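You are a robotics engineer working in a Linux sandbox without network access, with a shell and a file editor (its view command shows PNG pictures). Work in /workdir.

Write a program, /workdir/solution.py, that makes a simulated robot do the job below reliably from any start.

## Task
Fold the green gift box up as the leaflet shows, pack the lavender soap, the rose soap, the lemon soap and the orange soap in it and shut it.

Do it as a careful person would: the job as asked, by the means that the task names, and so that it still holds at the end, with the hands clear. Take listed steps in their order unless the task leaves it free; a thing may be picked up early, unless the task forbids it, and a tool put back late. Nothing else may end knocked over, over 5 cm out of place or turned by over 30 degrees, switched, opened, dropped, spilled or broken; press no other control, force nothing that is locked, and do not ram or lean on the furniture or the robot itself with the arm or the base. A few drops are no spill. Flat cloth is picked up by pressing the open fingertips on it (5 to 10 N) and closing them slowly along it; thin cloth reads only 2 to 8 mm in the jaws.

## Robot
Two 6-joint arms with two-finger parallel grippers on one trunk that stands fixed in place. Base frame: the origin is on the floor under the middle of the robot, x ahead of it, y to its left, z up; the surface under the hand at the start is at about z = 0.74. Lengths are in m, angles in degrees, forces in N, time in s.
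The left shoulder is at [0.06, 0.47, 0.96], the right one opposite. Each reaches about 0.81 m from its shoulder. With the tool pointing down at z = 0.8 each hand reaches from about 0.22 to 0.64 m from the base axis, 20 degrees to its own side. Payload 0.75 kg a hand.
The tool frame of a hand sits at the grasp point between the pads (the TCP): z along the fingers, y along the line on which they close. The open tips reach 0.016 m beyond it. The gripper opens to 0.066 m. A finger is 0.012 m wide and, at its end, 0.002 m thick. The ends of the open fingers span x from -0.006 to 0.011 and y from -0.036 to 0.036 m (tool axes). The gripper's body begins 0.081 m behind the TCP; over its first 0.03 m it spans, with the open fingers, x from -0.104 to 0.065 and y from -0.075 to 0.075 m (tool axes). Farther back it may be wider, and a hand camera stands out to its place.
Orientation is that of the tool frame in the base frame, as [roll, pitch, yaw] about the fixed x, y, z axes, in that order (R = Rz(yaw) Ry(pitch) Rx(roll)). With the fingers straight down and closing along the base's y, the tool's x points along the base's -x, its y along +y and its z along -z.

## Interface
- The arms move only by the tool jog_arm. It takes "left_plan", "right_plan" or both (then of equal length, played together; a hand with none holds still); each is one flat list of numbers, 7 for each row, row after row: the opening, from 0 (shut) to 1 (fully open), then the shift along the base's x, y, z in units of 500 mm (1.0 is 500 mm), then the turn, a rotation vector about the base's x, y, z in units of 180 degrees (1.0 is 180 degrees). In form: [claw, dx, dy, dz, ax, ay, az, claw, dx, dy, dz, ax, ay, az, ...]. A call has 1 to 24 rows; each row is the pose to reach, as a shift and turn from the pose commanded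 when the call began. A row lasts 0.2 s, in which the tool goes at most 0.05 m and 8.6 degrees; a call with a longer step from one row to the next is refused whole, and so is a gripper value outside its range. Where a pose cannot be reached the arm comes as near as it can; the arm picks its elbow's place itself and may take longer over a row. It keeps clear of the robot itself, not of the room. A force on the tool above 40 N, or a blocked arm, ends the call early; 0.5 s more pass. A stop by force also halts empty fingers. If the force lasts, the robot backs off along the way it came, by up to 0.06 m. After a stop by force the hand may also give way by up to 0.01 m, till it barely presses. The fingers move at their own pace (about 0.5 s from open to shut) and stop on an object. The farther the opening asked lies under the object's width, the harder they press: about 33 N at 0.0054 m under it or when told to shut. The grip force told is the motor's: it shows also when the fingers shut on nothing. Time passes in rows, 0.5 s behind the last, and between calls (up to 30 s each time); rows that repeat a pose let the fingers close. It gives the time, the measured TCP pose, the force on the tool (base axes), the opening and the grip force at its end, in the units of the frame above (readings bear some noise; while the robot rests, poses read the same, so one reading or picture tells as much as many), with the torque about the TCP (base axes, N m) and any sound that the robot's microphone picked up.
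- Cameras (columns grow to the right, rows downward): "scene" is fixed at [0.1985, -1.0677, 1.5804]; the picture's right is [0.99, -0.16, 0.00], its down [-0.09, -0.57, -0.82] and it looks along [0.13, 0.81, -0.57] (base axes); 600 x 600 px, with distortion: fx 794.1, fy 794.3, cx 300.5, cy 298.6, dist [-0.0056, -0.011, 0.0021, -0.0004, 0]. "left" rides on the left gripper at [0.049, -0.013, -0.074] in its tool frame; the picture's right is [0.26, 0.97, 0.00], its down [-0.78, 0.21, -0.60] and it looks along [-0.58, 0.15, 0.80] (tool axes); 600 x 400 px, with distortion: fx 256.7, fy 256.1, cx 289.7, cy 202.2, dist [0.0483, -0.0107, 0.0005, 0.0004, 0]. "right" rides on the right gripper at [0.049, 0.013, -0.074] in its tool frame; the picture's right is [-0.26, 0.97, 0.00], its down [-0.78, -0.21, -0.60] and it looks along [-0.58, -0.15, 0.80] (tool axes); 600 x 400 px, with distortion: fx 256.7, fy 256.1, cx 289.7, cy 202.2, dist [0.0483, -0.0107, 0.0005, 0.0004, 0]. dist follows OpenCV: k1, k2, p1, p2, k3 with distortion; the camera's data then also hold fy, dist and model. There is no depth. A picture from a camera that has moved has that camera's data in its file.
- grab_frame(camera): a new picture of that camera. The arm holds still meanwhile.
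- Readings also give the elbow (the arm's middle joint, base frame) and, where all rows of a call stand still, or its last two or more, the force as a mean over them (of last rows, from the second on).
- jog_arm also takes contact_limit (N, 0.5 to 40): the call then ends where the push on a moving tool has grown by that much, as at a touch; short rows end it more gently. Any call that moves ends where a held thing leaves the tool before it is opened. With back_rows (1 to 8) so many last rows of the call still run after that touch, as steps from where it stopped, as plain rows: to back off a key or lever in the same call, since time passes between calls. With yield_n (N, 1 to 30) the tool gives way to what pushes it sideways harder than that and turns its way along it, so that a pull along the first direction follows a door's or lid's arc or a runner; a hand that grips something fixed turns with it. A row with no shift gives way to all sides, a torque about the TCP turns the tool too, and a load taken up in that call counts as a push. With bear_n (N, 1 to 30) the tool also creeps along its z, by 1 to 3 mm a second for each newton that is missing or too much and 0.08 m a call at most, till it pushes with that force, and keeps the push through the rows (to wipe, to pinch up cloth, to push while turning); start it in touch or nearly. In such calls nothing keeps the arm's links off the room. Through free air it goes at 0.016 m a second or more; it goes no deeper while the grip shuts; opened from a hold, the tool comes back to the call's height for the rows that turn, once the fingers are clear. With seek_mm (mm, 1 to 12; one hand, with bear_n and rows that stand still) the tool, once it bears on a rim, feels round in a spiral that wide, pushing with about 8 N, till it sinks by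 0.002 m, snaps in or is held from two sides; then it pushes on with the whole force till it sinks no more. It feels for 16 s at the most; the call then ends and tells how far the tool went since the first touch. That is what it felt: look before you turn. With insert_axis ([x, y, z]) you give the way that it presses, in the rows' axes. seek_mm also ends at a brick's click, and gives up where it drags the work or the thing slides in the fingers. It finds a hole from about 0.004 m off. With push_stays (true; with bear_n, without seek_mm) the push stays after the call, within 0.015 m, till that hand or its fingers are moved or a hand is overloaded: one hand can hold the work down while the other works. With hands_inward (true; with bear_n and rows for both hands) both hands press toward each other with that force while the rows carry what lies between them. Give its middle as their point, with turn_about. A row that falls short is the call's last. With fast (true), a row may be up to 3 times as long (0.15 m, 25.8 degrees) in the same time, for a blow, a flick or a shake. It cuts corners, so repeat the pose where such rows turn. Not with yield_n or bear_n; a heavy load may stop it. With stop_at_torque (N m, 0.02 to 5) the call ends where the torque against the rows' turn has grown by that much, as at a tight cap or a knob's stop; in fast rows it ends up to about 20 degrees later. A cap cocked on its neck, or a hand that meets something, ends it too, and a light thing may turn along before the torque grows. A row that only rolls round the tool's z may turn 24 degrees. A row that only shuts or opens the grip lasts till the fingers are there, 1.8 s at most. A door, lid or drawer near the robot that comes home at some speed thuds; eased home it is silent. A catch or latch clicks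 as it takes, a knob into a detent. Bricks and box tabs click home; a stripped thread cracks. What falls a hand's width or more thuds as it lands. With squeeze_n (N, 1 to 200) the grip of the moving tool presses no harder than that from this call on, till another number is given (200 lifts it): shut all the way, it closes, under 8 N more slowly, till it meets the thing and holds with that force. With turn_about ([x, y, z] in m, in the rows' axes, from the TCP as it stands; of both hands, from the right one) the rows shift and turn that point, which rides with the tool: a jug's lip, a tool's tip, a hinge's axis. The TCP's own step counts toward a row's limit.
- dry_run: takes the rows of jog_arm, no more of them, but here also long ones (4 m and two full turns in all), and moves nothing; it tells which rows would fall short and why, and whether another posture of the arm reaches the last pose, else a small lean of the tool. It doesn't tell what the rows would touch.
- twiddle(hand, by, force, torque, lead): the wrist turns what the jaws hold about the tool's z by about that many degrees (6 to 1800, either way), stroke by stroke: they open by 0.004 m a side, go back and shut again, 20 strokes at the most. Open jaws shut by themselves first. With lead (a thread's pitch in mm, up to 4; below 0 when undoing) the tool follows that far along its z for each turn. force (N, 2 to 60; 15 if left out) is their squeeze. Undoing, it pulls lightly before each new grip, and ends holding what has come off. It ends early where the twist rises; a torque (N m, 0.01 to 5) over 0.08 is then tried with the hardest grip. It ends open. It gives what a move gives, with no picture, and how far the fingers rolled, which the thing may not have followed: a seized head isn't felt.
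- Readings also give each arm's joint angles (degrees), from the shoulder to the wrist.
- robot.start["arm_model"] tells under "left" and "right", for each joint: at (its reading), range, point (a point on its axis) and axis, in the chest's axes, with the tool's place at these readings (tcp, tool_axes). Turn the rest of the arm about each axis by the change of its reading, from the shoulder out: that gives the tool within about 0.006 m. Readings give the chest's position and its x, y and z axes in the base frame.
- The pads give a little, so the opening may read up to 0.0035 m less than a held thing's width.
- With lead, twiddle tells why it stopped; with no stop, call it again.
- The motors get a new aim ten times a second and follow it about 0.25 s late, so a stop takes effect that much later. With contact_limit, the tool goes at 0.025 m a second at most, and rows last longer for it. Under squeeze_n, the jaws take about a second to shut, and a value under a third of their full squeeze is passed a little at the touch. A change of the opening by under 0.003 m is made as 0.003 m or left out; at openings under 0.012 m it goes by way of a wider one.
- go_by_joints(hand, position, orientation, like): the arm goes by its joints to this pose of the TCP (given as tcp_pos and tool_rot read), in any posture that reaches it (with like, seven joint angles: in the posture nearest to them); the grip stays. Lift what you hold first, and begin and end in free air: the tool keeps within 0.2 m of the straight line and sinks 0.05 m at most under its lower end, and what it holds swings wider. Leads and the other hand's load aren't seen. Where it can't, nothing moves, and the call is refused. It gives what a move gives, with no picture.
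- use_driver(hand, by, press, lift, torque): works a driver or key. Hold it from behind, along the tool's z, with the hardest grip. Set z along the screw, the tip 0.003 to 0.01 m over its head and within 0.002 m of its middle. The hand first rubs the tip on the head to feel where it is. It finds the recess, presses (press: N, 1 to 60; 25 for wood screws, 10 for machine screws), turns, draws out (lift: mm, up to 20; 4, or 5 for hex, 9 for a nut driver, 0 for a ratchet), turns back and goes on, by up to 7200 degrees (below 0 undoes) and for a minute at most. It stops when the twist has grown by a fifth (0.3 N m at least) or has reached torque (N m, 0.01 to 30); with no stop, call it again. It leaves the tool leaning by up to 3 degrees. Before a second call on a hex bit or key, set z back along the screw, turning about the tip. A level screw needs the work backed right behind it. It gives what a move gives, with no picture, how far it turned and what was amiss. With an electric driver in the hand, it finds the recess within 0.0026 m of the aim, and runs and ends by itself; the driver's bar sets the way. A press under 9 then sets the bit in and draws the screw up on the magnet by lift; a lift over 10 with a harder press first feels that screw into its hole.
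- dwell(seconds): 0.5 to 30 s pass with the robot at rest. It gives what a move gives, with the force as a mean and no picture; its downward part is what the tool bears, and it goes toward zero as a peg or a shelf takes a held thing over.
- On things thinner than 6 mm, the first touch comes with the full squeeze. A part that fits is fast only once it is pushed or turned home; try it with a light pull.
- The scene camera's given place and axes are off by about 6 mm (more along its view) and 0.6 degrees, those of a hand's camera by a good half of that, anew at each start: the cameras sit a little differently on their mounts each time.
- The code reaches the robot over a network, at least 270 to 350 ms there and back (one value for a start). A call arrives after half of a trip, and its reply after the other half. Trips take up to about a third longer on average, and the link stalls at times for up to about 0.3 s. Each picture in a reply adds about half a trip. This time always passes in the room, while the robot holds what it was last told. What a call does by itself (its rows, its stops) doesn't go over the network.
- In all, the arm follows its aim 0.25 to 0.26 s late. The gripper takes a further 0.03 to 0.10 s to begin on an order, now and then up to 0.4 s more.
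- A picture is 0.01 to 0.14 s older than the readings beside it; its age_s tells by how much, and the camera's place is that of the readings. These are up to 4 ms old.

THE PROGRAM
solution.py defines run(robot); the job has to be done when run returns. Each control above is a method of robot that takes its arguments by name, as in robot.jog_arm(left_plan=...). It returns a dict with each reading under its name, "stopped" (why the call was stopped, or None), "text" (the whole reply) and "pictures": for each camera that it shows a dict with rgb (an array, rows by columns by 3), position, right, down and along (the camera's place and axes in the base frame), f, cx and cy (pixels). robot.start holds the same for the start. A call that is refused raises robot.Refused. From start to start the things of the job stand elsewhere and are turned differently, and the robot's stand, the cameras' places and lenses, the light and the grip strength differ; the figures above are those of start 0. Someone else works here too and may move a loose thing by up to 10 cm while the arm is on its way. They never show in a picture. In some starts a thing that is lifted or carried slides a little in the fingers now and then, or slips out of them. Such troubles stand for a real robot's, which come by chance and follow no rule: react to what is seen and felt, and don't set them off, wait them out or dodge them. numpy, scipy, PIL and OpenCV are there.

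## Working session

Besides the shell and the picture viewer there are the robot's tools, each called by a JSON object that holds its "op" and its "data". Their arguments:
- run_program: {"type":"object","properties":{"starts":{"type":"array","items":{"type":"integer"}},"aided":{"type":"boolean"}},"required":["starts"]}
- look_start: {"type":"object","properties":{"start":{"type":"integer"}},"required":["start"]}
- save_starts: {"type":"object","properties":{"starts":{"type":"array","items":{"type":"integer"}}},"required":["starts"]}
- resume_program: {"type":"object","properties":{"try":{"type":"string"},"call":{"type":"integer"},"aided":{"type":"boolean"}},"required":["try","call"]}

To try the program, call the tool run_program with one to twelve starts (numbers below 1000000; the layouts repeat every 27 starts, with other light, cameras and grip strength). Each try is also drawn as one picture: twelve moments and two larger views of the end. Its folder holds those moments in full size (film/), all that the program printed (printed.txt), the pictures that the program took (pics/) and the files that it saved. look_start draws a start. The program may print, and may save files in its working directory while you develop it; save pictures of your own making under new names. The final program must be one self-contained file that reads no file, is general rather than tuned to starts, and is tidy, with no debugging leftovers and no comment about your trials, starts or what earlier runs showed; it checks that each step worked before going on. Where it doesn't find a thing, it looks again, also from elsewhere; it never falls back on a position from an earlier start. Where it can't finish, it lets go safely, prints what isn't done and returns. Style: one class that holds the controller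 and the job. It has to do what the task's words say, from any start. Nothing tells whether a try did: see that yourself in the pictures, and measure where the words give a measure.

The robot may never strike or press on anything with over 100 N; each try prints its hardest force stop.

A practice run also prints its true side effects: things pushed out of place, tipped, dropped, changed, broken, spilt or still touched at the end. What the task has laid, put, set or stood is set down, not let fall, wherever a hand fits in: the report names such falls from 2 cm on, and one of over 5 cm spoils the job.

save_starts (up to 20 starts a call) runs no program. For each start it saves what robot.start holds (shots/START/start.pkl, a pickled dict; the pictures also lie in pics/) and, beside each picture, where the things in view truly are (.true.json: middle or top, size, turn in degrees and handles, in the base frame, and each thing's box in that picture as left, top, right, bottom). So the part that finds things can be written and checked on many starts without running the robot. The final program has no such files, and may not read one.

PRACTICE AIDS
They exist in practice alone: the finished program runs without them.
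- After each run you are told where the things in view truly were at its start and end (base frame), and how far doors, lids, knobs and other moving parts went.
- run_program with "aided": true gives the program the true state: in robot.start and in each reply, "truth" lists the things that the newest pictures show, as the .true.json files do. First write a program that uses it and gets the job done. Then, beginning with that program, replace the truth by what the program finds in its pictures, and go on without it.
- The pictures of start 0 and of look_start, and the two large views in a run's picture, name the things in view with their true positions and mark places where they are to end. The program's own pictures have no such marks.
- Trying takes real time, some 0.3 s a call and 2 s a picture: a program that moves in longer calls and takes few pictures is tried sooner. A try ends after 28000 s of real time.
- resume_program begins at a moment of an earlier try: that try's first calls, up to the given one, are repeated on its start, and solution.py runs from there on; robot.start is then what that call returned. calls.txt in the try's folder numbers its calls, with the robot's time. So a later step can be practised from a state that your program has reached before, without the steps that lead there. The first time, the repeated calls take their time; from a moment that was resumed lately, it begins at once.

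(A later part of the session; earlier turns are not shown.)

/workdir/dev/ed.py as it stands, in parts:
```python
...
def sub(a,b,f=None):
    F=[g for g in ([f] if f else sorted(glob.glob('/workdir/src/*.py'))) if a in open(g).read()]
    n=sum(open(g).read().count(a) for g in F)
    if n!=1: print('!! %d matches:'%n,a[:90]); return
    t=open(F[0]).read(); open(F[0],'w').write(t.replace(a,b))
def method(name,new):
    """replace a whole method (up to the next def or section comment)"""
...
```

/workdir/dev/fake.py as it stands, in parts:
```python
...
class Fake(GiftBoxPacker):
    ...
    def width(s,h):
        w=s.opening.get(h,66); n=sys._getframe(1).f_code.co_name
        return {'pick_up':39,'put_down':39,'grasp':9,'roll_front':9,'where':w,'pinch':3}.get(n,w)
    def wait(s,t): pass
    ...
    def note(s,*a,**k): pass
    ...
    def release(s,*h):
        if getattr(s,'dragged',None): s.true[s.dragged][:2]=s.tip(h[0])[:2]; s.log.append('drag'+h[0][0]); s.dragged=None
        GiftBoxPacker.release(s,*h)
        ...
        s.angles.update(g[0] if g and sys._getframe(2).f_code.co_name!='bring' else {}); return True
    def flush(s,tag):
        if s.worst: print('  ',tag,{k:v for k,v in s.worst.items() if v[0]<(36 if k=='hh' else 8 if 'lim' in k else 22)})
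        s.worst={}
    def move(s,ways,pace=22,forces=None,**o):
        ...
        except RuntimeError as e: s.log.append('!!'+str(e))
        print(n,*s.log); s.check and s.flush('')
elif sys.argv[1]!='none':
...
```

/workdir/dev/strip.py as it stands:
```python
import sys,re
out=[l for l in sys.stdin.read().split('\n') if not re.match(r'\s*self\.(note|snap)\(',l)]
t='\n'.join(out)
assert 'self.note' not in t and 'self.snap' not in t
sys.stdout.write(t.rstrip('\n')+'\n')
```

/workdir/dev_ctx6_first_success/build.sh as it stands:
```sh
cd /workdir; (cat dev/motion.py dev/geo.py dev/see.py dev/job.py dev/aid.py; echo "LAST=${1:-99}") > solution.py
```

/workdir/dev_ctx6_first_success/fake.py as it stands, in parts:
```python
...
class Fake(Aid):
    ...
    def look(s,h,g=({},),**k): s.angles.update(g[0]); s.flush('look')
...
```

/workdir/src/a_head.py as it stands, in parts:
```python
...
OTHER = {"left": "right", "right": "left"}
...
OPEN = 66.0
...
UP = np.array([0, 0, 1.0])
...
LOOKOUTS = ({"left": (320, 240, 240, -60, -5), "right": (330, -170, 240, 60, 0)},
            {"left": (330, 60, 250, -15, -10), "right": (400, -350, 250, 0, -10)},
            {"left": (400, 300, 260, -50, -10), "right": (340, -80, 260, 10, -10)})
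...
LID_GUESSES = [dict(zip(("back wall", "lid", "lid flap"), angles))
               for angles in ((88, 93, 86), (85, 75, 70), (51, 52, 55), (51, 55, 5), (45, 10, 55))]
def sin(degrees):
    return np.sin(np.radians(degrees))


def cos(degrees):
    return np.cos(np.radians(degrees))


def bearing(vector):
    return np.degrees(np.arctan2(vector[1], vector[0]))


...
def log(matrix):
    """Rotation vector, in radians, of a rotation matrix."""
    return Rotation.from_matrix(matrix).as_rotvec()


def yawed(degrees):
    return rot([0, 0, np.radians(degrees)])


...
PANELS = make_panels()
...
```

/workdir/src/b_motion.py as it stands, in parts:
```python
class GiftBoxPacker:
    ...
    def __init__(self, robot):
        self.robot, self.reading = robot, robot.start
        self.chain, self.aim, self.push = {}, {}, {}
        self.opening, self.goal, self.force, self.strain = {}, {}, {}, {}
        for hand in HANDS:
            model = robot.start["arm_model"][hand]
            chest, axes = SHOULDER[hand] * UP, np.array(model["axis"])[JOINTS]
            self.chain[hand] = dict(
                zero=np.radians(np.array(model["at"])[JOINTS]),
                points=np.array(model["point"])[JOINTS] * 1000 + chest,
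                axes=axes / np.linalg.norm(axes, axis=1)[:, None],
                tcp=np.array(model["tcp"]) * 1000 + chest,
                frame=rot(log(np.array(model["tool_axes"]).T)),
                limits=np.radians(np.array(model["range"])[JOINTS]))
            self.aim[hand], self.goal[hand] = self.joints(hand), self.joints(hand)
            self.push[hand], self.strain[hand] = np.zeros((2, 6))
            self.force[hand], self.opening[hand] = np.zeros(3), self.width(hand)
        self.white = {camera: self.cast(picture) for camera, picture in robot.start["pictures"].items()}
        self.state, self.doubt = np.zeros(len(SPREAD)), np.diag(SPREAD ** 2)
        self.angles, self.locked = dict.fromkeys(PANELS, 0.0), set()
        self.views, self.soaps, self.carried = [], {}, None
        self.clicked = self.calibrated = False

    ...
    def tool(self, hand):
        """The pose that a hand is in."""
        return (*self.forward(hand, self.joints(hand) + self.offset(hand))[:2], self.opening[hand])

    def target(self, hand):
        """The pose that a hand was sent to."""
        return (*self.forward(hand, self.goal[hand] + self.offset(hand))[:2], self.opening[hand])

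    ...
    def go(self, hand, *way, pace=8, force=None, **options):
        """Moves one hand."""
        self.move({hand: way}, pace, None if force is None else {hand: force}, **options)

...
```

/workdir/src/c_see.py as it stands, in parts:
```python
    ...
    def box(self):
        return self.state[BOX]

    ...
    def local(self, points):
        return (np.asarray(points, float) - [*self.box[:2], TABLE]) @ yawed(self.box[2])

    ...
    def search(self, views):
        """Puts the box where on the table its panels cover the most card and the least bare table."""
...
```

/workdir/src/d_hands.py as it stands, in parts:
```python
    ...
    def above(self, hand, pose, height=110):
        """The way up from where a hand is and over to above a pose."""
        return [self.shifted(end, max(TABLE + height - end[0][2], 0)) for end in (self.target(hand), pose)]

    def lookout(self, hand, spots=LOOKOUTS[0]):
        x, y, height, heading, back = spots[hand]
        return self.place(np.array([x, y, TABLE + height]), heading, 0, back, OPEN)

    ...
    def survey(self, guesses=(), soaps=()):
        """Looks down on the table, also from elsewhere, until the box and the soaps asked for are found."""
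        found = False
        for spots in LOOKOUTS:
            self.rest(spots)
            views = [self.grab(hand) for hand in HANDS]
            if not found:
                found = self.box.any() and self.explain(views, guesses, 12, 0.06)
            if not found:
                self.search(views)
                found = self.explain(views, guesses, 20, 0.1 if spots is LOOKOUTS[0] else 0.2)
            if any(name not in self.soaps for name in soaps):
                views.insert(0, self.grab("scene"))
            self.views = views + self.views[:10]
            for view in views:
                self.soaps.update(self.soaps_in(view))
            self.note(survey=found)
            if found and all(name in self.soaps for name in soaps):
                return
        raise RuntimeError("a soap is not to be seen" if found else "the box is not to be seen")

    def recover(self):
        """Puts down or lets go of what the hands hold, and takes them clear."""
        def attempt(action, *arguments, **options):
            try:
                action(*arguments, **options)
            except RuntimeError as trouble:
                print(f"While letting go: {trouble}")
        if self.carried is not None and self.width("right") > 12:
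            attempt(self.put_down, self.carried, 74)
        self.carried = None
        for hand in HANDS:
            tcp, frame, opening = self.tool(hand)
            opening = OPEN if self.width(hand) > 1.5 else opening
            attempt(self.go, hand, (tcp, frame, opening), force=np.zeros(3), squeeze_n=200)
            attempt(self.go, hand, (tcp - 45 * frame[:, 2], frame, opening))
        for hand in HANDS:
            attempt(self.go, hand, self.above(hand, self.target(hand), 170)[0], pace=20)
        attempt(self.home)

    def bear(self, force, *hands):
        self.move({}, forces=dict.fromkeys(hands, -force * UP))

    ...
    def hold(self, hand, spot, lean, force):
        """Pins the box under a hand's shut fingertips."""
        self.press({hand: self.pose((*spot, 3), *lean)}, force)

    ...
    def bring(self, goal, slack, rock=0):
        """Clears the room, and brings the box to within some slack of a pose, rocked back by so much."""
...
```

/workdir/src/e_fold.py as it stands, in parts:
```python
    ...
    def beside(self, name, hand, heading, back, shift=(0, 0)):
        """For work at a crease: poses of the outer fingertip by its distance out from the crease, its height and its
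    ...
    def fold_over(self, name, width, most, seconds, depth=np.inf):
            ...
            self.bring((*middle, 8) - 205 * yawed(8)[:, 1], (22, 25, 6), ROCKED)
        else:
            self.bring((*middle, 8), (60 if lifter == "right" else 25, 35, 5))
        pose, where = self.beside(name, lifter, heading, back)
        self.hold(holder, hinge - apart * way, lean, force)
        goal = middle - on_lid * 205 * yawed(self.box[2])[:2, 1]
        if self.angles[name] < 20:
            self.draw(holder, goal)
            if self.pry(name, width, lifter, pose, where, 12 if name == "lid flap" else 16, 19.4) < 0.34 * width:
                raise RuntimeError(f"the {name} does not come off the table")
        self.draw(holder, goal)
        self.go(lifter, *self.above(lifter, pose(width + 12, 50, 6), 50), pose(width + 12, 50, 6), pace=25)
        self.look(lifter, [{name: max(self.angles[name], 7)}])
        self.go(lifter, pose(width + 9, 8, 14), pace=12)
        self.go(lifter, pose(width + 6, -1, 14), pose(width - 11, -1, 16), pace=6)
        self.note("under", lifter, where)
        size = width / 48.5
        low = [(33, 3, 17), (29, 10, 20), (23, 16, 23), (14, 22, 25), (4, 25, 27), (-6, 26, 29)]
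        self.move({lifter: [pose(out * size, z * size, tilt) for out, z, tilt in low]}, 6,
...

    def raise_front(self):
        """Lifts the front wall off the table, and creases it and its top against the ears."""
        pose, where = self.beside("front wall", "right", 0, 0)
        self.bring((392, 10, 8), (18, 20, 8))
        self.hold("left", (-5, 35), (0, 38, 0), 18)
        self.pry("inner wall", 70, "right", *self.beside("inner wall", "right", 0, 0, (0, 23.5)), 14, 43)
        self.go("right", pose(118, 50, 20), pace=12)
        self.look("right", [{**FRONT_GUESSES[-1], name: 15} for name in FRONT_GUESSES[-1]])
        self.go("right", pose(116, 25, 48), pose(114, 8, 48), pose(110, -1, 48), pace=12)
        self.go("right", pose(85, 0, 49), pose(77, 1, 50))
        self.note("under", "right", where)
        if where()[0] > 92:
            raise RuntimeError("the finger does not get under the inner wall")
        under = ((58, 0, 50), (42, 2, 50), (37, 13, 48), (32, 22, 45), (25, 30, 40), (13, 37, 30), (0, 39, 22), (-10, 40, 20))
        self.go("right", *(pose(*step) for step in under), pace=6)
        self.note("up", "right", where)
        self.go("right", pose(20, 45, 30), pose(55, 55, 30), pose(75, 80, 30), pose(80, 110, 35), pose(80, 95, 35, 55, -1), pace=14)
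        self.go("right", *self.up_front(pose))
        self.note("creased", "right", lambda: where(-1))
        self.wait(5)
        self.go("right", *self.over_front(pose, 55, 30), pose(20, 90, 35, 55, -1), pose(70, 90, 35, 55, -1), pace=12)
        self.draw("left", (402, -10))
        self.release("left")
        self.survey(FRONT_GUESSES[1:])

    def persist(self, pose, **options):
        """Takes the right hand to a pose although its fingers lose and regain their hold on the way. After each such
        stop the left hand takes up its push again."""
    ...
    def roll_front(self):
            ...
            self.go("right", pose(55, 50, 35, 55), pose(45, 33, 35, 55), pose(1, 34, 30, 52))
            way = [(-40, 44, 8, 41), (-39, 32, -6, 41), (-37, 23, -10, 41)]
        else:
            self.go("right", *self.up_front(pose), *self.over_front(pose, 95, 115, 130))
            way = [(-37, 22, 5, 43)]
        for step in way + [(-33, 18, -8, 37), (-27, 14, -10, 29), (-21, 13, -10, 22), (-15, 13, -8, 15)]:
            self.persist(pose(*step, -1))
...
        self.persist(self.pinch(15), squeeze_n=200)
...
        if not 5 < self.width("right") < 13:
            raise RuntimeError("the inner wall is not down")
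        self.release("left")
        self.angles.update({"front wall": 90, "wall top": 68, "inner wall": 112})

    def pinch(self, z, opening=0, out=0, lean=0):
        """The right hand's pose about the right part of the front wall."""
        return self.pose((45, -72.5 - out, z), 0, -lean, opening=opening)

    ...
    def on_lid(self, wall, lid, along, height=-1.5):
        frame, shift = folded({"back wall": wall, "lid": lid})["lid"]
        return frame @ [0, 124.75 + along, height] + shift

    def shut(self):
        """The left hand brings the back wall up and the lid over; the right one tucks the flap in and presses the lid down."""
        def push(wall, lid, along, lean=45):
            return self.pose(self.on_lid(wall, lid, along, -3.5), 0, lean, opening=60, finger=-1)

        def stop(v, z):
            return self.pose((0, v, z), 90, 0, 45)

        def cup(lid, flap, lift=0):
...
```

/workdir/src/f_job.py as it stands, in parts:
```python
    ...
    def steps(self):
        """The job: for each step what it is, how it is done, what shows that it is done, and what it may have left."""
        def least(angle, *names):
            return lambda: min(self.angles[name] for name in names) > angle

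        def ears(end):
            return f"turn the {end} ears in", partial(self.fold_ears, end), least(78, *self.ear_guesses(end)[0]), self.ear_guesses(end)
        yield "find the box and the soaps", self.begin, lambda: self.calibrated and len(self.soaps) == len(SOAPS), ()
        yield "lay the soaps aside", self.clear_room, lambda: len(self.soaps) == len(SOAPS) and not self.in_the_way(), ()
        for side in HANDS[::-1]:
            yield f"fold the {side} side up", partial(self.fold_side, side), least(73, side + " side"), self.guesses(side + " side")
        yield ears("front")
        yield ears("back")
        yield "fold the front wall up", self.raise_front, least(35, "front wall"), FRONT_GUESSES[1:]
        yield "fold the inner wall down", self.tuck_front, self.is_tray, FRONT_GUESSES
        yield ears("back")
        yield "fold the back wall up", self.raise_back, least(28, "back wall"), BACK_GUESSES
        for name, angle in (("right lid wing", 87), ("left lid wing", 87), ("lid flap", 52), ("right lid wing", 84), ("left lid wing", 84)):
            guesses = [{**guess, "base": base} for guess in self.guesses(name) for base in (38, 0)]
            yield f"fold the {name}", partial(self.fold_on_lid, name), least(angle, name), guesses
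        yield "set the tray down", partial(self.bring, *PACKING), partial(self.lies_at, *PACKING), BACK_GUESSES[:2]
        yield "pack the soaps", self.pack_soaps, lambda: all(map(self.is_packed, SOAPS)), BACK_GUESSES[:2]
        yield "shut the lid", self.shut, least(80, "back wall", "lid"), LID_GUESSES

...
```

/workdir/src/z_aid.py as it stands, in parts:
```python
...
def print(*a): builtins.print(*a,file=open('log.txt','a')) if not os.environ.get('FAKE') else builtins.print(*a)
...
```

```bash
cd /workdir; for s in 1 114 126; do echo "### $s"; awk '/^== 6 /,/^== saved 7/' runs/063_start$s/log.txt | grep -vE '^(RECOVER|   home|Trying|LOOK .* lr )' | cut -c1-84 | sed -n '2,24p'; done
```

```text
### 1
LOOK 23 r 396,8,11 err -2,-8,-1 mis .02 ls=82/81 lfe=84/84 lbe=89/88 rs=84/83 rfe=88
   preload R 63,3 lag 3,7,3 d 4,12,2 lbe=88 ls=81 
   9 R 56,15 lag 3,10,7 d 3,18,2 fw=4 wt=4 iw=3 
   17 R 56,21 lag 2,9,5 d 3,17,2 wt=7 iw=6 
   26 R 39,28 lag -7,22,3 d 2,14,1 fw=0 wt=-0 iw=0 
LOOK 24 r 391,33,12 err 0,-7,-1 mis .02/.02/.02 wt=-8/-0 iw=10/0 ls=82/81 lfe=84/84 
   under R 97,2 lag 11,-20,1 d 2,7,1  
LOOK 27 r 395,16,10 err -2,-8,-1 mis .02 ls=82/81 lfe=84/83 lbe=88/88 rs=84/83 rfe=8
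   preload R 60,3 lag 4,9,4 d 4,14,2  
   9 R 55,16 lag 2,11,8 d 3,19,2 fw=4 wt=4 iw=4 
   17 R 42,24 lag -5,22,8 d 3,18,2 fw=0 wt=0 iw=0 
LOOK 28 r 390,41,11 err -1,-7,0 mis .02/.02/.02 wt=-3/0 ls=82/81 lfe=84/83 lbe=88/88
   under R 97,2 lag 8,-19,1 d 3,7,1  
LOOK 31 r 395,16,10 err -2,-8,-1 mis .02 ls=82/80 lfe=83/83 lbe=88/88 rs=84/83 rfe=8
   preload R 62,2 lag 3,7,3 d 5,13,2  
   9 R 55,16 lag 2,11,8 d 4,19,2 fw=4 wt=4 iw=4 
   17 R 54,22 lag 1,10,6 d 3,18,2 wt=6 iw=6 
   26 R 39,29 lag -7,23,5 d 3,13,2 fw=0 wt=-0 iw=0 
LOOK 32 r 391,41,11 err -1,-7,-1 mis .02/.02/.02 wt=-8/-0 iw=10/0 ls=82/80 lfe=83/83
   under R 96,3 lag 11,-19,2 d 2,8,1  
LOOK 35 r 394,16,10 err -2,-8,-1 mis .02 ls=82/80 lfe=83/83 lbe=88/88 rs=84/82 rfe=8
   preload R 62,3 lag 4,7,4 d 4,13,2  
   9 R 55,16 lag 3,11,8 d 3,20,2 fw=5 wt=4 iw=3 
### 114
LOOK 23 r 394,11,11 err -5,-3,0 mis .02 ls=83/82 lfe=85/85 lbe=89/89 rs=83/82 rfe=86
   preload R 66,1 lag 4,4,1 d 6,5,1 ls=82 lbe=89 
   9 R 56,16 lag 4,10,8 d 6,14,1 iw=4 wt=4 fw=4 
   17 R 57,22 lag 3,7,6 d 5,11,1 iw=8 wt=8 
   26 R 38,30 lag -6,23,5 d 5,8,1 iw=-0 wt=-0 fw=0 
LOOK 24 r 390,32,12 err -4,-2,0 mis .02/.02/.02 wt=-4/-0 ls=83/82 lfe=85/85 lbe=89/8
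   under R 97,2 lag 10,-20,0 d 5,4,0  
LOOK 27 r 393,20,11 err -5,-2,0 mis .02 ls=83/82 lfe=85/85 lbe=88/88 rs=83/82 rfe=86
   preload R 65,1 lag 1,5,1 d 6,6,0  
   9 R 57,15 lag 2,9,7 d 6,13,1 iw=4 wt=5 fw=4 
   17 R 56,23 lag 2,8,6 d 5,11,1 iw=8 wt=9 
   26 R 58,29 lag 3,4,4 d 5,5,1 iw=15 wt=15 fw=2 
   34 R 37,32 lag -10,20,-2 d 5,3,1 iw=-0 wt=-0 
LOOK 28 r 389,39,12 err -5,-3,0 mis .02/.02/.02 wt=-4/-0 ls=83/82 lfe=85/85 lbe=88/8
   under R 97,1 lag 9,-20,0 F 35,31 d 6,4,0  
LOOK 31 r 395,18,10 err -5,-3,0 mis .02 ls=83/82 lfe=85/85 lbe=88/88 rs=83/82 rfe=85
   preload R 62,1 lag 2,7,2 d 6,8,0  
   9 R 54,17 lag 2,12,9 d 5,16,1 iw=4 wt=4 fw=5 
   17 R 54,22 lag 1,10,6 d 4,14,1 iw=6 wt=7 
   26 R 40,30 lag -8,22,5 d 3,10,0 iw=0 wt=-0 fw=0 
LOOK 32 r 389,44,11 err -4,-2,0 mis .02/.02/.02 wt=-3/-0 ls=83/82 lfe=85/85 lbe=88/8
   under R 98,2 lag 12,-21,1 F 34,27 d 5,3,0  
LOOK 35 r 394,17,9 err -6,-3,0 mis .02 ls=83/82 lfe=84/85 lbe=88/88 rs=83/82 rfe=85/
### 126
LOOK 26 r 398,10,6 err -8,-7,-1 mis .02 ls=83/84 lfe=84/84 lbe=88/90 rs=83/83 rfe=87
   preload R 67,3 lag 4,2,3 d 9,8,1 lbe=90 ls=84 
   9 R 61,11 lag 4,5,3 d 9,14,2 wt=2 fw=3 
   17 R 62,19 lag 3,2,2 d 9,11,2 iw=6 wt=6 
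   26 R 59,26 lag 1,2,0 d 8,12,1 iw=9 wt=9 
   34 R 45,30 lag -9,13,-4 d 8,11,1 iw=-0 wt=-0 fw=0 
LOOK 27 r 398,25,6 err -5,-7,0 mis .02/.02/.02 fw=-4/0 wt=9/-0 iw=-5/-0 ls=83/84 lfe
   under R 97,3 lag 13,-20,2 F 35,29 d 7,9,1  
LOOK 30 r 398,18,5 err -7,-7,-1 mis .02 wt=6/-0 iw=-6/-0 ls=85/84 lfe=84/84 lbe=88/8
   preload R 62,3 lag 3,7,4 d 8,13,2  
   9 R 58,14 lag 3,8,6 d 8,17,2 iw=3 wt=3 fw=3 
   17 R 42,24 lag -7,22,8 d 7,13,2 iw=0 wt=0 fw=0 
LOOK 31 r 398,37,6 err -5,-6,-1 mis .02/.02/.02 fw=-4/0 wt=9/0 iw=-4/0 ls=85/84 lfe=
   under R 97,2 lag 10,-20,1 F 35,39 d 7,8,1  
LOOK 34 r 397,19,4 err -7,-7,-1 mis .02 wt=7/0 iw=-6/0 ls=85/84 lfe=83/84 lbe=88/89 
   preload R 63,2 lag 3,6,3 d 8,12,2  
   9 R 58,14 lag 4,8,6 d 8,17,2 iw=3 wt=3 fw=4 
   17 R 59,20 lag 2,5,3 d 7,14,2 iw=6 wt=6 
   26 R 58,27 lag 1,4,1 d 7,14,2 iw=9 wt=10 
   34 R 56,33 lag 0,2,-1 d 7,12,1 iw=14 wt=15 
   43 R 52,39 lag 0,1,-4 d 6,9,1 iw=17 wt=29 fw=-0 
   52 R 46,47 lag -1,2,-5 d 6,6,1 wt=41 
LOOK 35 r 396,45,4 err -5,-6,-1 mis .02/.02/.02 wt=14/14 ls=86/84 lfe=82/84 lbe=88/8
```

```bash
cd /workdir; for d in runs/06[23]*; do awk '/^== 17 /,0' $d/log.txt | grep -E '^   \((64,112|76,110)\)' | cut -c1-70 | tr '\n' '|'; echo; done | grep .; for d in runs/063*; do echo -n "$d "; awk '/^== 6 /,/^== saved 7/' $d/log.txt | grep '   under' | awk '{printf "%s(d%s) ",$3,$7}'; echo; done
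```

```text
   (64,112) R -56,93 lag 1,-1,2 d -2,0,0 bw=85 l=69 lf=96 |   (76,110) R -62,63 lag 2,-1,0 d -2,0,0 l=80 |
   (64,112) R -56,93 lag 1,-2,3 d -7,-3,-1 bw=84 l=71 lf=86 |   (76,110) R -61,68 lag 2,0,5 d -7,-2,-1 l=79 |
   (64,112) R -58,91 lag 1,-3,0 d -3,-6,0 bw=85 l=71 lf=94 |   (76,110) R -64,63 lag 2,-3,1 d -2,-5,0 l=81 |
   (64,112) R -58,91 lag 1,-2,1 d 4,1,1 lf=94 |   (76,110) R -64,62 lag 2,-2,0 d 4,1,1 l=82 lf=92 |
   (64,112) R -57,93 lag 2,-2,2 d 0,6,1 bw=84 l=71 lf=89 |   (76,110) R -62,67 lag 3,-1,5 d 1,8,1 l=79 |
   (64,112) R -57,93 lag 3,-2,2 d -1,-1,0 lf=94 |   (76,110) R -64,62 lag 3,-3,-1 d 0,0,0 l=81 |
   (64,112) R -57,93 lag 2,-2,2 d 2,1,0 bw=87 lf=101 |   (76,110) R -62,62 lag 3,-1,-1 d 3,0,0 l=81 |
   (64,112) R -57,93 lag 2,-2,2 d 1,-2,0 bw=87 l=68 lf=94 |   (76,110) R -63,63 lag 3,-1,0 d 1,-2,0 l=81 |
   (64,112) R -56,92 lag 2,-2,1 d 7,-3,0 bw=85 l=71 lf=90 |   (76,110) R -62,64 lag 4,-2,1 d 8,-3,0 l=82 lf=92 |
   (64,112) R -57,93 lag 2,-2,3 d 0,-7,-1 l=71 lf=91 |   (76,110) R -64,64 lag 2,-3,1 d 0,-6,-1 l=80 |
   (64,112) R -57,94 lag 3,-2,4 d -2,10,1 lf=90 |   (76,110) R -63,63 lag 2,-2,1 d -3,11,1 l=81 |
   (64,112) R -57,93 lag 1,-2,2 d -1,3,0 bw=86 l=69 lf=96 |   (76,110) R -63,63 lag 2,-2,0 d -1,3,1 l=81 lf=96 |
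   (64,112) R -58,91 lag 2,-3,1 d 4,5,1 bw=85 l=71 lf=94 |   (76,110) R -63,63 lag 3,-3,0 d 4,5,1 l=82 |
   (64,112) R -57,92 lag 2,-1,2 d -8,0,0 bw=85 l=71 lf=92 |   (76,110) R -63,63 lag 3,-1,1 d -8,0,0 l=81 |
runs/063_start1 97,2(d2,7,1) 97,2(d3,7,1) 96,3(d2,8,1) 97,3(d4,8,1) 96,2(d4,8,1) 97,2(d2,8,1) 81,3(d2,6,0) 
runs/063_start110 98,3(d4,1,0) 84,4(d3,-2,0) 
runs/063_start114 97,2(d5,4,0) 97,1(d35,31) 98,2(d34,27) 79,2(d4,0,0) 
runs/063_start116 82,1(d4,-3,-1) 
runs/063_start118 79,3(d7,-5,0) 
runs/063_start119 78,2(d2,-10,-1) 
runs/063_start121 85,4(d-5,8,1) 
runs/063_start123 97,2(d35,31) 97,3(d35,37) 82,3(d0,1,0) 
runs/063_start126 97,3(d35,29) 97,2(d35,39) 82,3(d6,5,1) 
runs/063_start9 79,3(d-6,-3,-1) 
```

```bash
cd /workdir; for s in 1 114; do echo "### $s"; awk '/^== 7 /,/^== saved 8/' runs/063_start$s/log.txt | grep -vE '^(RECOVER|   home|   STOP|      HEARD)' | sed 's/mis [^ ]* //' | cut -c1-105 | sed -n "2,$((s==1?40:13))p"; done; grep "== saved [67] " runs/063_start1/log.txt; awk '/^== 6 /,/^== saved 7/' runs/063_start1/log.txt | tail -3 | cut -c1-150
```

```text
### 1
LOOK 54 r 401,-2,10 err -5,-7,-1 fw=53/53 wt=26/32 iw=8/2 ls=81/80 lfe=83/84 lbe=87/87 rs=81/80 rfe=85/86
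LOOK 55 l 402,-1,10 err -3,-6,-1 fw=52/53 wt=26/32 iw=8/2 ls=89/80 lfe=83/84 lbe=87/87 rs=82/80 rfe=86/86
   closed L -1,20,31 lag 3,2,-3 d 4,5,1 rbe=83 rs=91 lbe=84 ls=92 fw=53 wt=32 rfe=88 iw=2 lfe=89 
   (43.0,0.0) R -38,22 lag -1,1,0 d 5,5,1 fw=90 wt=92 iw=39 
   (36.2,2.2) R -31,18 lag 0,-1,0 d 5,5,1 wt=98 iw=44 
   (28.0,4.6) R -24,16 lag 3,-3,2 d 6,6,1 rbe=86 iw=55 
   (25.3,14.3) R -22,17 lag 4,-1,4 d 6,7,2 iw=60 
   (23.5,20.7) R -21,18 lag 4,2,6 d 6,7,2  
   (20.5,23.7) R -20,19 lag 2,5,5 d 6,7,2 wt=95 iw=63 
Trying to fold the inner wall down: the inner wall is not down
LOOK 56 lr 402,2,12 err -4,-8,0 fw=54/54 wt=37/57 iw=60/37 ls=82/81 lfe=82/84 lbe=76/74 rs=84/92 rfe=86/9
LOOK 57 r 401,3,12 err -4,-7,-1 fw=53/54 wt=37/57 iw=59/37 ls=82/81 lfe=82/84 lbe=76/74 rs=83/83 rfe=86/8
LOOK 58 l 403,3,12 err -3,-7,-1 fw=55/54 wt=36/57 iw=58/37 ls=86/81 lfe=82/84 lbe=76/74 rs=83/83 rfe=86/8
   closed L -1,21,31 lag 3,3,-4 d 5,6,1 rbe=69 lbe=72 fw=53 wt=57 iw=37 
   (42.5,0.7) R -38,43 lag 1,-3,-1 d 5,6,1 fw=89 wt=68 iw=42 
   (42.8,0.7) R -38,34 lag 1,-2,2 d 5,5,1 wt=71 iw=51 
   (40.5,1.9) R -34,28 lag 3,-3,5 d 5,6,1 iw=59 
   (36.7,3.4) R -31,25 lag 4,-2,7 d 5,5,1 wt=74 iw=63 
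   (29.5,3.9) R -22,16 lag 5,-5,2 d 6,6,1 wt=90 
   (24.0,9.8) R -19,17 lag 6,-3,4 d 6,6,1 rfe=92 iw=66 lfe=92 
   (22.2,20.6) R -18,19 lag 5,-1,6 d 6,6,1  
   (20.0,20.2) R -17,19 lag 4,3,4 d 5,6,1 rfe=90 iw=70 lfe=90 
Trying to fold the inner wall down: the inner wall is not down
LOOK 59 lr 405,0,13 err -3,-8,0 fw=54/54 wt=42/57 iw=59/42 ls=82/81 lfe=82/84 lbe=72/71 rs=84/92 rfe=86/9
LOOK 60 r 404,0,13 err -4,-9,-1 fw=54/54 wt=42/57 iw=57/42 ls=82/81 lfe=82/84 lbe=72/71 rs=83/83 rfe=86/8
LOOK 61 l 405,0,13 err -4,-9,-1 fw=54/54 wt=42/57 iw=58/42 ls=87/81 lfe=81/84 lbe=72/71 rs=83/83 rfe=86/8
   closed L -1,18,32 lag 4,3,-2 d 6,8,1 lbe=69 fw=53 wt=57 iw=42 
   (42.8,0.5) R -39,43 lag 1,-2,-1 d 6,7,1 fw=87 wt=67 iw=46 
   (42.8,0.5) R -38,34 lag 1,-2,2 d 6,7,1 iw=56 
   (40.3,1.0) R -34,26 lag 2,-3,3 d 6,7,1 wt=74 iw=61 
   (36.2,2.1) R -31,22 lag 2,-2,4 d 6,7,1 wt=77 iw=65 
   (27.5,3.6) R -22,19 lag 4,-4,5 d 7,7,1 fw=89 wt=83 iw=73 
   (22.0,7.6) R -18,18 lag 5,-3,5 d 7,6,1 wt=85 iw=77 
   (19.8,19.9) R -16,20 lag 5,-2,7 d 7,6,1  
   (17.0,21.0) R -14,21 lag 4,2,6 d 7,6,1 wt=81 iw=83 
Trying to fold the inner wall down: the inner wall is not down
LOOK 62 lr 407,-3,14 err -4,-9,0 fw=54/54 wt=44/57 iw=61/48 ls=82/81 lfe=81/84 lbe=72/71 rs=84/92 rfe=84/
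LOOK 63 r 407,-3,13 err -4,-9,-1 fw=54/54 wt=45/57 iw=61/48 ls=82/81 lfe=81/84 lbe=72/71 rs=83/83 rfe=84/
LOOK 64 l 408,-3,13 err -4,-9,-1 fw=54/54 wt=45/57 iw=61/48 ls=86/81 lfe=81/84 lbe=72/71 rs=83/83 rfe=84/
### 114
LOOK 38 r 405,-7,12 err -6,-3,0 fw=51/52 wt=31/15 iw=8/26 ls=81/80 lfe=84/85 lbe=88/88 rs=82/80 rfe=84/86
LOOK 39 l 406,-5,12 err -5,-1,0 fw=49/52 wt=33/15 iw=9/26 ls=82/80 lfe=84/85 lbe=88/88 rs=81/80 rfe=85/86
   closed L -3,25,30 lag 2,3,-4 d 5,0,0 lfe=89 rbe=84 iw=26 wt=15 fw=52 ls=92 rfe=89 lbe=83 rs=92 
   (42.6,1.6) R -38,26 lag 2,2,4 d 6,0,0 iw=81 wt=50 fw=90 
   (45.0,18.4) R -34,18 lag 2,-3,1 d 6,0,0 iw=97 wt=23 fw=82 
   (44.8,18.5) R -33,17 lag 2,-2,4 d 6,0,0  
   (44.5,17.5) R -31,16 lag 3,-1,5 d 6,0,0 iw=101 
   (44.3,16.5) R -29,17 lag 3,-1,6 d 6,0,0 fw=78 
   (42.8,18.1) R -31,17 lag -1,6,3 d 6,0,0 iw=104 wt=21 
Trying to fold the inner wall down: the inner wall is not down
LOOK 40 lr 403,2,13 err -5,-3,0 fw=53/53 wt=53/21 iw=27/62 ls=83/82 lfe=84/85 lbe=75/72 rs=84/92 rfe=85/8
LOOK 41 r 403,3,13 err -5,-3,1 fw=53/53 wt=54/21 iw=28/62 ls=83/82 lfe=84/85 lbe=75/72 rs=84/82 rfe=85/86
== saved 6 t 517.7 real 657
== saved 7 t 1086.3 real 1382
   creased R -40,64 lag 3,-2,4 d 2,7,0 rs=80 fw=94 wt=55 rfe=117 iw=13 lfe=110 
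LOOK 53 lr 403,-3,10 err -3,-8,-1 mis .02/.07/.02/.11 fw=53/53 wt=26/32 iw=9/2 ls=81/80 lfe=83/84 lbe=87/87 rs=82/80 rfe=85/86 rbe=87/88 
== saved 7 t 1086.3 real 1382
```

```bash
cd /workdir; python3 - <<'EOF'
import glob,re
for d in sorted(glob.glob('runs/06[123]*')):
    t=open(d+'/log.txt').read(); m=re.search(r'^== 7 .*?(?=^== saved|\Z)',t,re.S|re.M)
    if not m: continue
    L=[l for l in m.group(0).split('\n') if not re.match(r'\s+(STOP|HEARD)',l)]
    st={}; out=[]
    for l in L:
        if l.startswith('LOOK'):
            for k,a,b in re.findall(r'(\w+)=(-?\d+)/(-?\d+)',l): st[k]=int(b)
            continue
        for k,a in re.findall(r'(\w+)=(-?\d+)',l): st[k]=int(a)
        if 'closed' in l: out.append(f"[{st['wt']},{st['iw']}]"); n=0
        k=re.match(r'\s+\(([\d.]+),([\d.]+)\) R (\S+) lag (\S+)',l)
        if k and n<6:
            n+=1; out.append(f"{st['wt']}/{st['iw']}"+(f"({k.group(3)})" if n==1 else ''))
        if 'Trying' in l: out.append('FAIL'); break
    print(d[5:],*out, 'tries',m.group(0).count('closed'),'presses',m.group(0).count('pressed'))
EOF
```

```text
061_start14 [31,1] 89/40(-38,26) 98/44 98/56 98/61 94/63 75/95 FAIL tries 2 presses 1
061_start17 [30,1] 72/55(-40,28) 72/67 79/80 75/92 70/102 70/112 tries 1 presses 1
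061_start24 [33,1] 72/55(-40,29) 72/68 75/82 75/91 72/98 68/112 tries 1 presses 1
061_start26 [31,1] 72/56(-40,27) 72/68 77/79 77/87 69/105 69/111 FAIL tries 2 presses 5
061_start3 [30,1] 72/56(-40,27) 72/72 72/84 72/97 72/101 68/112 tries 1 presses 2
061_start9 [31,2] 72/58(-38,26) 72/71 74/79 76/90 69/105 69/112 tries 1 presses 1
062_start12 [29,11] 73/55(-39,27) 76/66 76/80 79/86 72/99 68/112 tries 1 presses 1
062_start16 [32,7] 71/59(-38,26) 71/71 73/83 70/96 70/107 68/112 tries 1 presses 2
062_start21 [11,30] 25/105(-36,23) 16/122 22/132 30/132 38/129 52/125 tries 1 presses 1
062_start4 [30,11] 70/57(-39,28) 70/71 70/84 70/97 67/108 67/112 tries 1 presses 1
063_start1 [32,2] 92/39(-38,22) 98/44 98/55 98/60 98/60 95/63 FAIL tries 4 presses 1
063_start110 [19,22] 84/49(-36,23) 97/46 97/52 97/61 76/90 70/110 tries 1 presses 1
063_start114 [15,26] 50/81(-38,26) 23/97 23/97 23/101 23/101 21/104 FAIL tries 2 presses 3
063_start116 [17,24] 67/62(-39,26) 67/75 67/88 67/102 65/109 65/115 tries 1 presses 1
063_start118 [31,6] 73/55(-41,28) 73/66 76/73 79/87 69/105 69/111 tries 1 presses 1
063_start119 [26,12] 70/58(-38,26) 70/70 70/85 70/98 70/106 70/112 tries 1 presses 1
063_start121 [28,12] 71/60(-37,25) 71/72 71/87 71/95 68/107 68/113 tries 1 presses 3
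063_start123 [26,14] 69/62(-38,25) 69/73 69/85 69/101 69/109 69/112 tries 1 presses 2
063_start126 [31,8] 72/59(-39,25) 72/70 76/79 78/87 69/105 69/111 tries 1 presses 2
063_start9 [31,6] 71/56(-39,28) 74/68 76/80 76/91 69/107 69/112 tries 1 presses 3
```

```bash
cd /workdir; cat > /tmp/e.py <<'EOF'
exec(open('dev/ed.py').read())
method('pry','''
    def pry(self, name, width, lifter, pose, where):
        """Drags the free edge of a flat panel up by friction, so far that its crease keeps it off the table. The
        fingertip follows an edge that gives way, but not a side's: that would only shove the box along."""
        holder, follow = OTHER[lifter], 7 * (PANELS[name][0] != "base")
        pinning, force, top = self.force[holder], 12 if name == "lid flap" else 16, 0
        self.go(lifter, *self.above(lifter, pose(width + 10, 50, 6), 50), pose(width + 10, 50, 6), pace=30)
        self.look(lifter)
        out = yawed(self.box[2]) @ [*PANELS[name][2], 0]
        self.go(lifter, pose(width + 8, 8, 6), pace=12)
        self.go(lifter, pose(width + 5, 0, 6), pose(width, 0, 6), pace=4, force=-2 * UP)
        self.move({}, forces={lifter: -3 * UP - force * out, holder: pinning + 8 * out})
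        self.note("preload", lifter, where)
        floor = min(where()[1], 2)
        for z in np.arange(1, 15) * 3.9:
            tip = where() - [0, floor]
            given = width - 3 - np.linalg.norm(tip)
            top = tip[1] if abs(given) < 13 else top
            if abs(given) >= 13 or top > 19.4:
                break
            self.box[:2] -= (np.clip(given, -follow, follow) if z > 4 else given) * out[:2]
            angle = np.degrees(np.arcsin(min(z, top + 4.85) / width))
            along, across = cos(angle) * out + sin(angle) * UP, cos(angle) * UP - sin(angle) * out
            self.go(lifter, pose(width * cos(angle) - 3, z, 6 + angle / 4), pace=4, force=90 / width * across - force * along)
            self.note(round(z), lifter, where)
        self.move({lifter: [pose(width + 12, max(where()[1], top) + 6, 14)]}, 10, forces={lifter: 0 * UP, holder: pinning})
        if top < 0.33 * width:
            raise RuntimeError(f"the {name} does not come off the table")
''')
sub('''            if self.pry(name, width, lifter, pose, where, 12 if name == "lid flap" else 16, 19.4) < 0.34 * width:
                raise RuntimeError(f"the {name} does not come off the table")
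''','''            self.pry(name, width, lifter, pose, where)
''')
t=open('src/e_fold.py').read()
a=t.index('    def raise_front'); b=t.index('        under = ((58, 0, 50)')
t=t[:a]+'''    def raise_front(self):
        """The left hand tips the blank up by its side, so that a finger of the right one gets under the inner wall. That
        finger raises the front wall, and creases it and its top against the ears."""
        def on_side(z, opening=0):
            return self.pose((-88, -15, z), -90, 0, 20, opening)
        pose, where = self.beside("front wall", "right", 0, 0)
        self.bring((392, 10, 8), (18, 20, 8))
        self.move({"left": self.above("left", on_side(85, OPEN)) + [on_side(85, OPEN)],
                   "right": self.above("right", pose(120, 50, 20)) + [pose(120, 50, 20)]}, 30)
        self.look("right")
        self.look("left", moved=1)
        self.move({"left": [on_side(60, 40), on_side(28, 40)], "right": [pose(120, 25, 48), pose(118, 8, 48)]}, 12)
        self.go("left", on_side(28), squeeze_n=200)
        self.note(("grip", round(self.width("left"), 1)), "left")
        self.go("left", on_side(58))
        self.note("tipped", "left")
        self.go("right", pose(112, 0, 48), pose(82, 1, 50))
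        self.note("under", "right", where)
        self.go("left", on_side(36))
        self.go("left", on_side(36, 40))
        self.go("left", on_side(85, 40), pace=15)
        self.hold("left", (-5, 35), (0, 38, 0), 18)
        self.go("right", pose(74, 1, 50))
        self.note("under", "right", where)
        if where()[0] > 90:
            raise RuntimeError("the finger does not get under the inner wall")
'''+t[b:]
open('src/e_fold.py','w').write(t)
sub('''        self.persist(self.pinch(15), squeeze_n=200)
        self.note((round(self.width("right"), 1), self.reading["right_gripper_force"]), "right", lambda: _(-1))
''','''        self.persist(self.pinch(15), squeeze_n=200)
        self.note((round(self.width("right"), 1), self.reading["right_gripper_force"]), "right", lambda: _(-1))
        if 13 < self.width("right") < 30:
            # The tabs stand on the base. Rocking the pinch draws them up off it.
            self.persist(self.pinch(19, 0, -3, 14))
            self.note(("rocked", round(self.width("right"), 1)), "right", lambda: _(-1))
            self.persist(self.pinch(15))
            self.note(("back", round(self.width("right"), 1)), "right", lambda: _(-1))
''')
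sub('''            if found and all(name in self.soaps for name in soaps):
                return
''','''            if found and all(name in self.soaps for name in soaps):
                if spots is not LOOKOUTS[0]:
                    self.rest()
                return
''')
sub('''            attempt(self.put_down, self.carried, 74)
''','''            attempt(self.go, "left", *self.above("left", self.lookout("left")), pace=30)
            attempt(self.put_down, self.carried, 74)
''')
t=open('src/e_fold.py').read()
a=t.index('    def shut(self)')
t=t[:a]+'''    def tuck_flap(self):
        """The left hand brings the back wall up and the lid over; the right one bends the flap in behind the front wall."""
        def push(wall, lid, along, lean=45):
            return self.pose(self.on_lid(wall, lid, along, -3.5), 0, lean, opening=60, finger=-1)

        def stop(v, z):
            return self.pose((0, v, z), 90, 0, 45)

        def cup(lid, flap, lift=0):
            upper = self.on_lid(90, lid, 112, -1.5 - lift)
            lower = self.on_lid(90, lid, 143 + 22 * cos(flap) + 1.5 * sin(flap), 22 * sin(flap) - 1.5 * cos(flap) - lift)
            gap = (upper - lower)[1:]
            return self.pose(upper, 0, -bearing(gap), opening=np.linalg.norm(gap), finger=1)
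        rest = self.angles["back wall"]
        self.move({"right": self.above("right", stop(-95, 60), 80) + [stop(-95, 20)],
                   "left": self.above("left", push(rest, 0, 240, 50), 215) + [push(rest, 0, 240, 50), push(rest - 12, 0, 190, 60)]}, 25)
        self.move({"right": [stop(-81, 18)], "left": [push(rest - 10, 0, 118, 62)]}, 12)
        for step in ((60, 2, 112, 55), (80, 4, 100), (88, 4, 42), (90, 20, 42), (90, 40, 42), (90, 52, 42), (90, 62, 42)):
            self.go("left", push(*step), pace=10)
        self.note("over", "left", lambda: self.local(self.tip("left", -1))[1:])
        self.angles.update({"back wall": 90, "lid": 58})
        self.go("right", stop(-130, 40), stop(-150, 150), cup(55, 45, 25), pace=25)
        for step in ((60, 48), (63, 55), (64, 85), (64, 122), (70, 124), (76, 120), (80, 107)):
            self.go("right", cup(*step), pace=6)
            self.note(step, "right", lambda: self.local(self.tip("right", -1))[1:])
        if self.tool("right")[0][2] > self.target("right")[0][2] + 7:
            raise RuntimeError("the flap does not go in")

    def shut(self):
        """Tucks the flap in, unless it is in, and presses the lid down until the fingertip tells that it is flush."""
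        def press(lid, lean, opening):
            return self.pose(self.on_lid(90, lid, 120), 0, lean, opening=opening, finger=1)

        def is_flush():
            return self.local(self.tip("right", 1))[2] < 57
        ajar = min(self.angles["back wall"], self.angles["lid"]) > 79
        if ajar:
            self.go("right", *self.above("right", press(74, 0, 60)), pace=30)
        else:
            self.tuck_flap()
        for step in ((80, 0, 60), (85, 15, 50), (87.5, 15, 50)):
            self.go("right", press(*step), pace=6)
            self.note(step, "right", lambda: self.local(self.tip("right", 1))[1:])
        for force in (1, 2, 4, 6, 9, 12):
            if not is_flush():
                self.bear(force, "right")
                self.note(force, "right", lambda: self.local(self.tip("right", 1))[1:])
        self.wait(15)
        self.flush = is_flush()
        if not ajar:
            tcp, frame, _ = self.tool("left")
            self.go("left", (tcp - 40 * frame[:, 2], frame, 60), pace=10)
        self.release("right")
        self.survey(LID_GUESSES)
'''
open('src/e_fold.py','w').write(t)
sub('self.clicked = self.calibrated = False','self.clicked = self.calibrated = self.flush = False')
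sub('self.shut, least(80, "back wall", "lid"), LID_GUESSES','self.shut, lambda: self.flush and least(80, "back wall", "lid")(), LID_GUESSES')
EOF
python3 /tmp/e.py; sed -i 's/def flush(s,tag)/def report(s,tag)/; s/s\.flush(/s.report(/g' dev/fake.py; sh dev/build.sh 99 8; FAKE=1 python3 dev/fake.py 6 2>&1 | cut -c1-260 | sed -n '1,3p;$p'; sh dev/rs.sh 063 6
```

```text
== fold the front wall up
    {'hh': (27, 'raise_front', 1129, 25, 26, ([12, -75, -72], [17, 60, -36])), 'lbody': (17, 'raise_front', 1136)}
== fold the inner wall down
    {'hh': (27, 'tuck_flap', 1295, 25, 26, ([-35, -75, -100], [-35, 75, -72])), 'lbody': (1, 'tuck_flap', 1292)}
runs/063_start1 222 517.7 s dwell
runs/063_start110 214 504.8 s dwell
runs/063_start114 213 484.9 s dwell
runs/063_start116 231 536.8 s dwell
runs/063_start118 257 589.1 s dwell
runs/063_start119 216 509.6 s dwell
runs/063_start121 239 554.4 s dwell
runs/063_start123 250 554.1 s dwell
runs/063_start126 261 584.7 s dwell
runs/063_start9 241 579.9 s dwell
```

```bash
cd /workdir; ls; ls src dev | head -100; cat dev/build.sh; wc -l src/*; ls runs | tail -15
```

```text
__pycache__
dev
dev_ctx6_first_success
pics
runs
shots
solution.py
src
start0
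dev:
P.npy
a1.py
a2.py
a3.py
aid.py
ba.py
base.py
build.sh
c1.py
c2.py
cal.json
cal.py
cand.pkl
check.py
e1.py
e2.py
e3.py
e4.py
ed.py
f1.py
fake.py
flat.py
geo.py
half.json
id.py
id2.py
job.py
k.py
k2.py
kin.py
last.sh
lay.py
lib.py
m0.png
m1.png
m2.png
mont.py
motion.py
o1.py
opt.py
ov.py
p1.py
q1.py
q2.py
q3.py
rs.sh
s.sh
s1.py
s2.py
see.py
src_ctx10_start
src_ctx11_start
src_ctx12_start
src_ctx9_pinchwings
strip.py
sum.py
t1.py
true_pose.json
util.py
v.png
v2.png
w1.py
x.py
x1.py
xb.py

src:
a_head.py
b_motion.py
c_see.py
d_hands.py
e_fold.py
f_job.py
z_aid.py
cd /workdir
if [ "$1" = final ]; then cat src/[a-y]_*.py | python3 dev/strip.py > solution.py; else (cat src/*.py; echo "LAST=${1:-99}; TRIES=${2:-4}") > solution.py; fi
python3 -m py_compile solution.py
  156 src/a_head.py
  180 src/b_motion.py
  275 src/c_see.py
  349 src/d_hands.py
  367 src/e_fold.py
   73 src/f_job.py
   91 src/z_aid.py
 1491 total
062_start12
062_start16
062_start21
062_start4
062_start9
063_start1
063_start110
063_start114
063_start116
063_start118
063_start119
063_start121
063_start123
063_start126
063_start9
```

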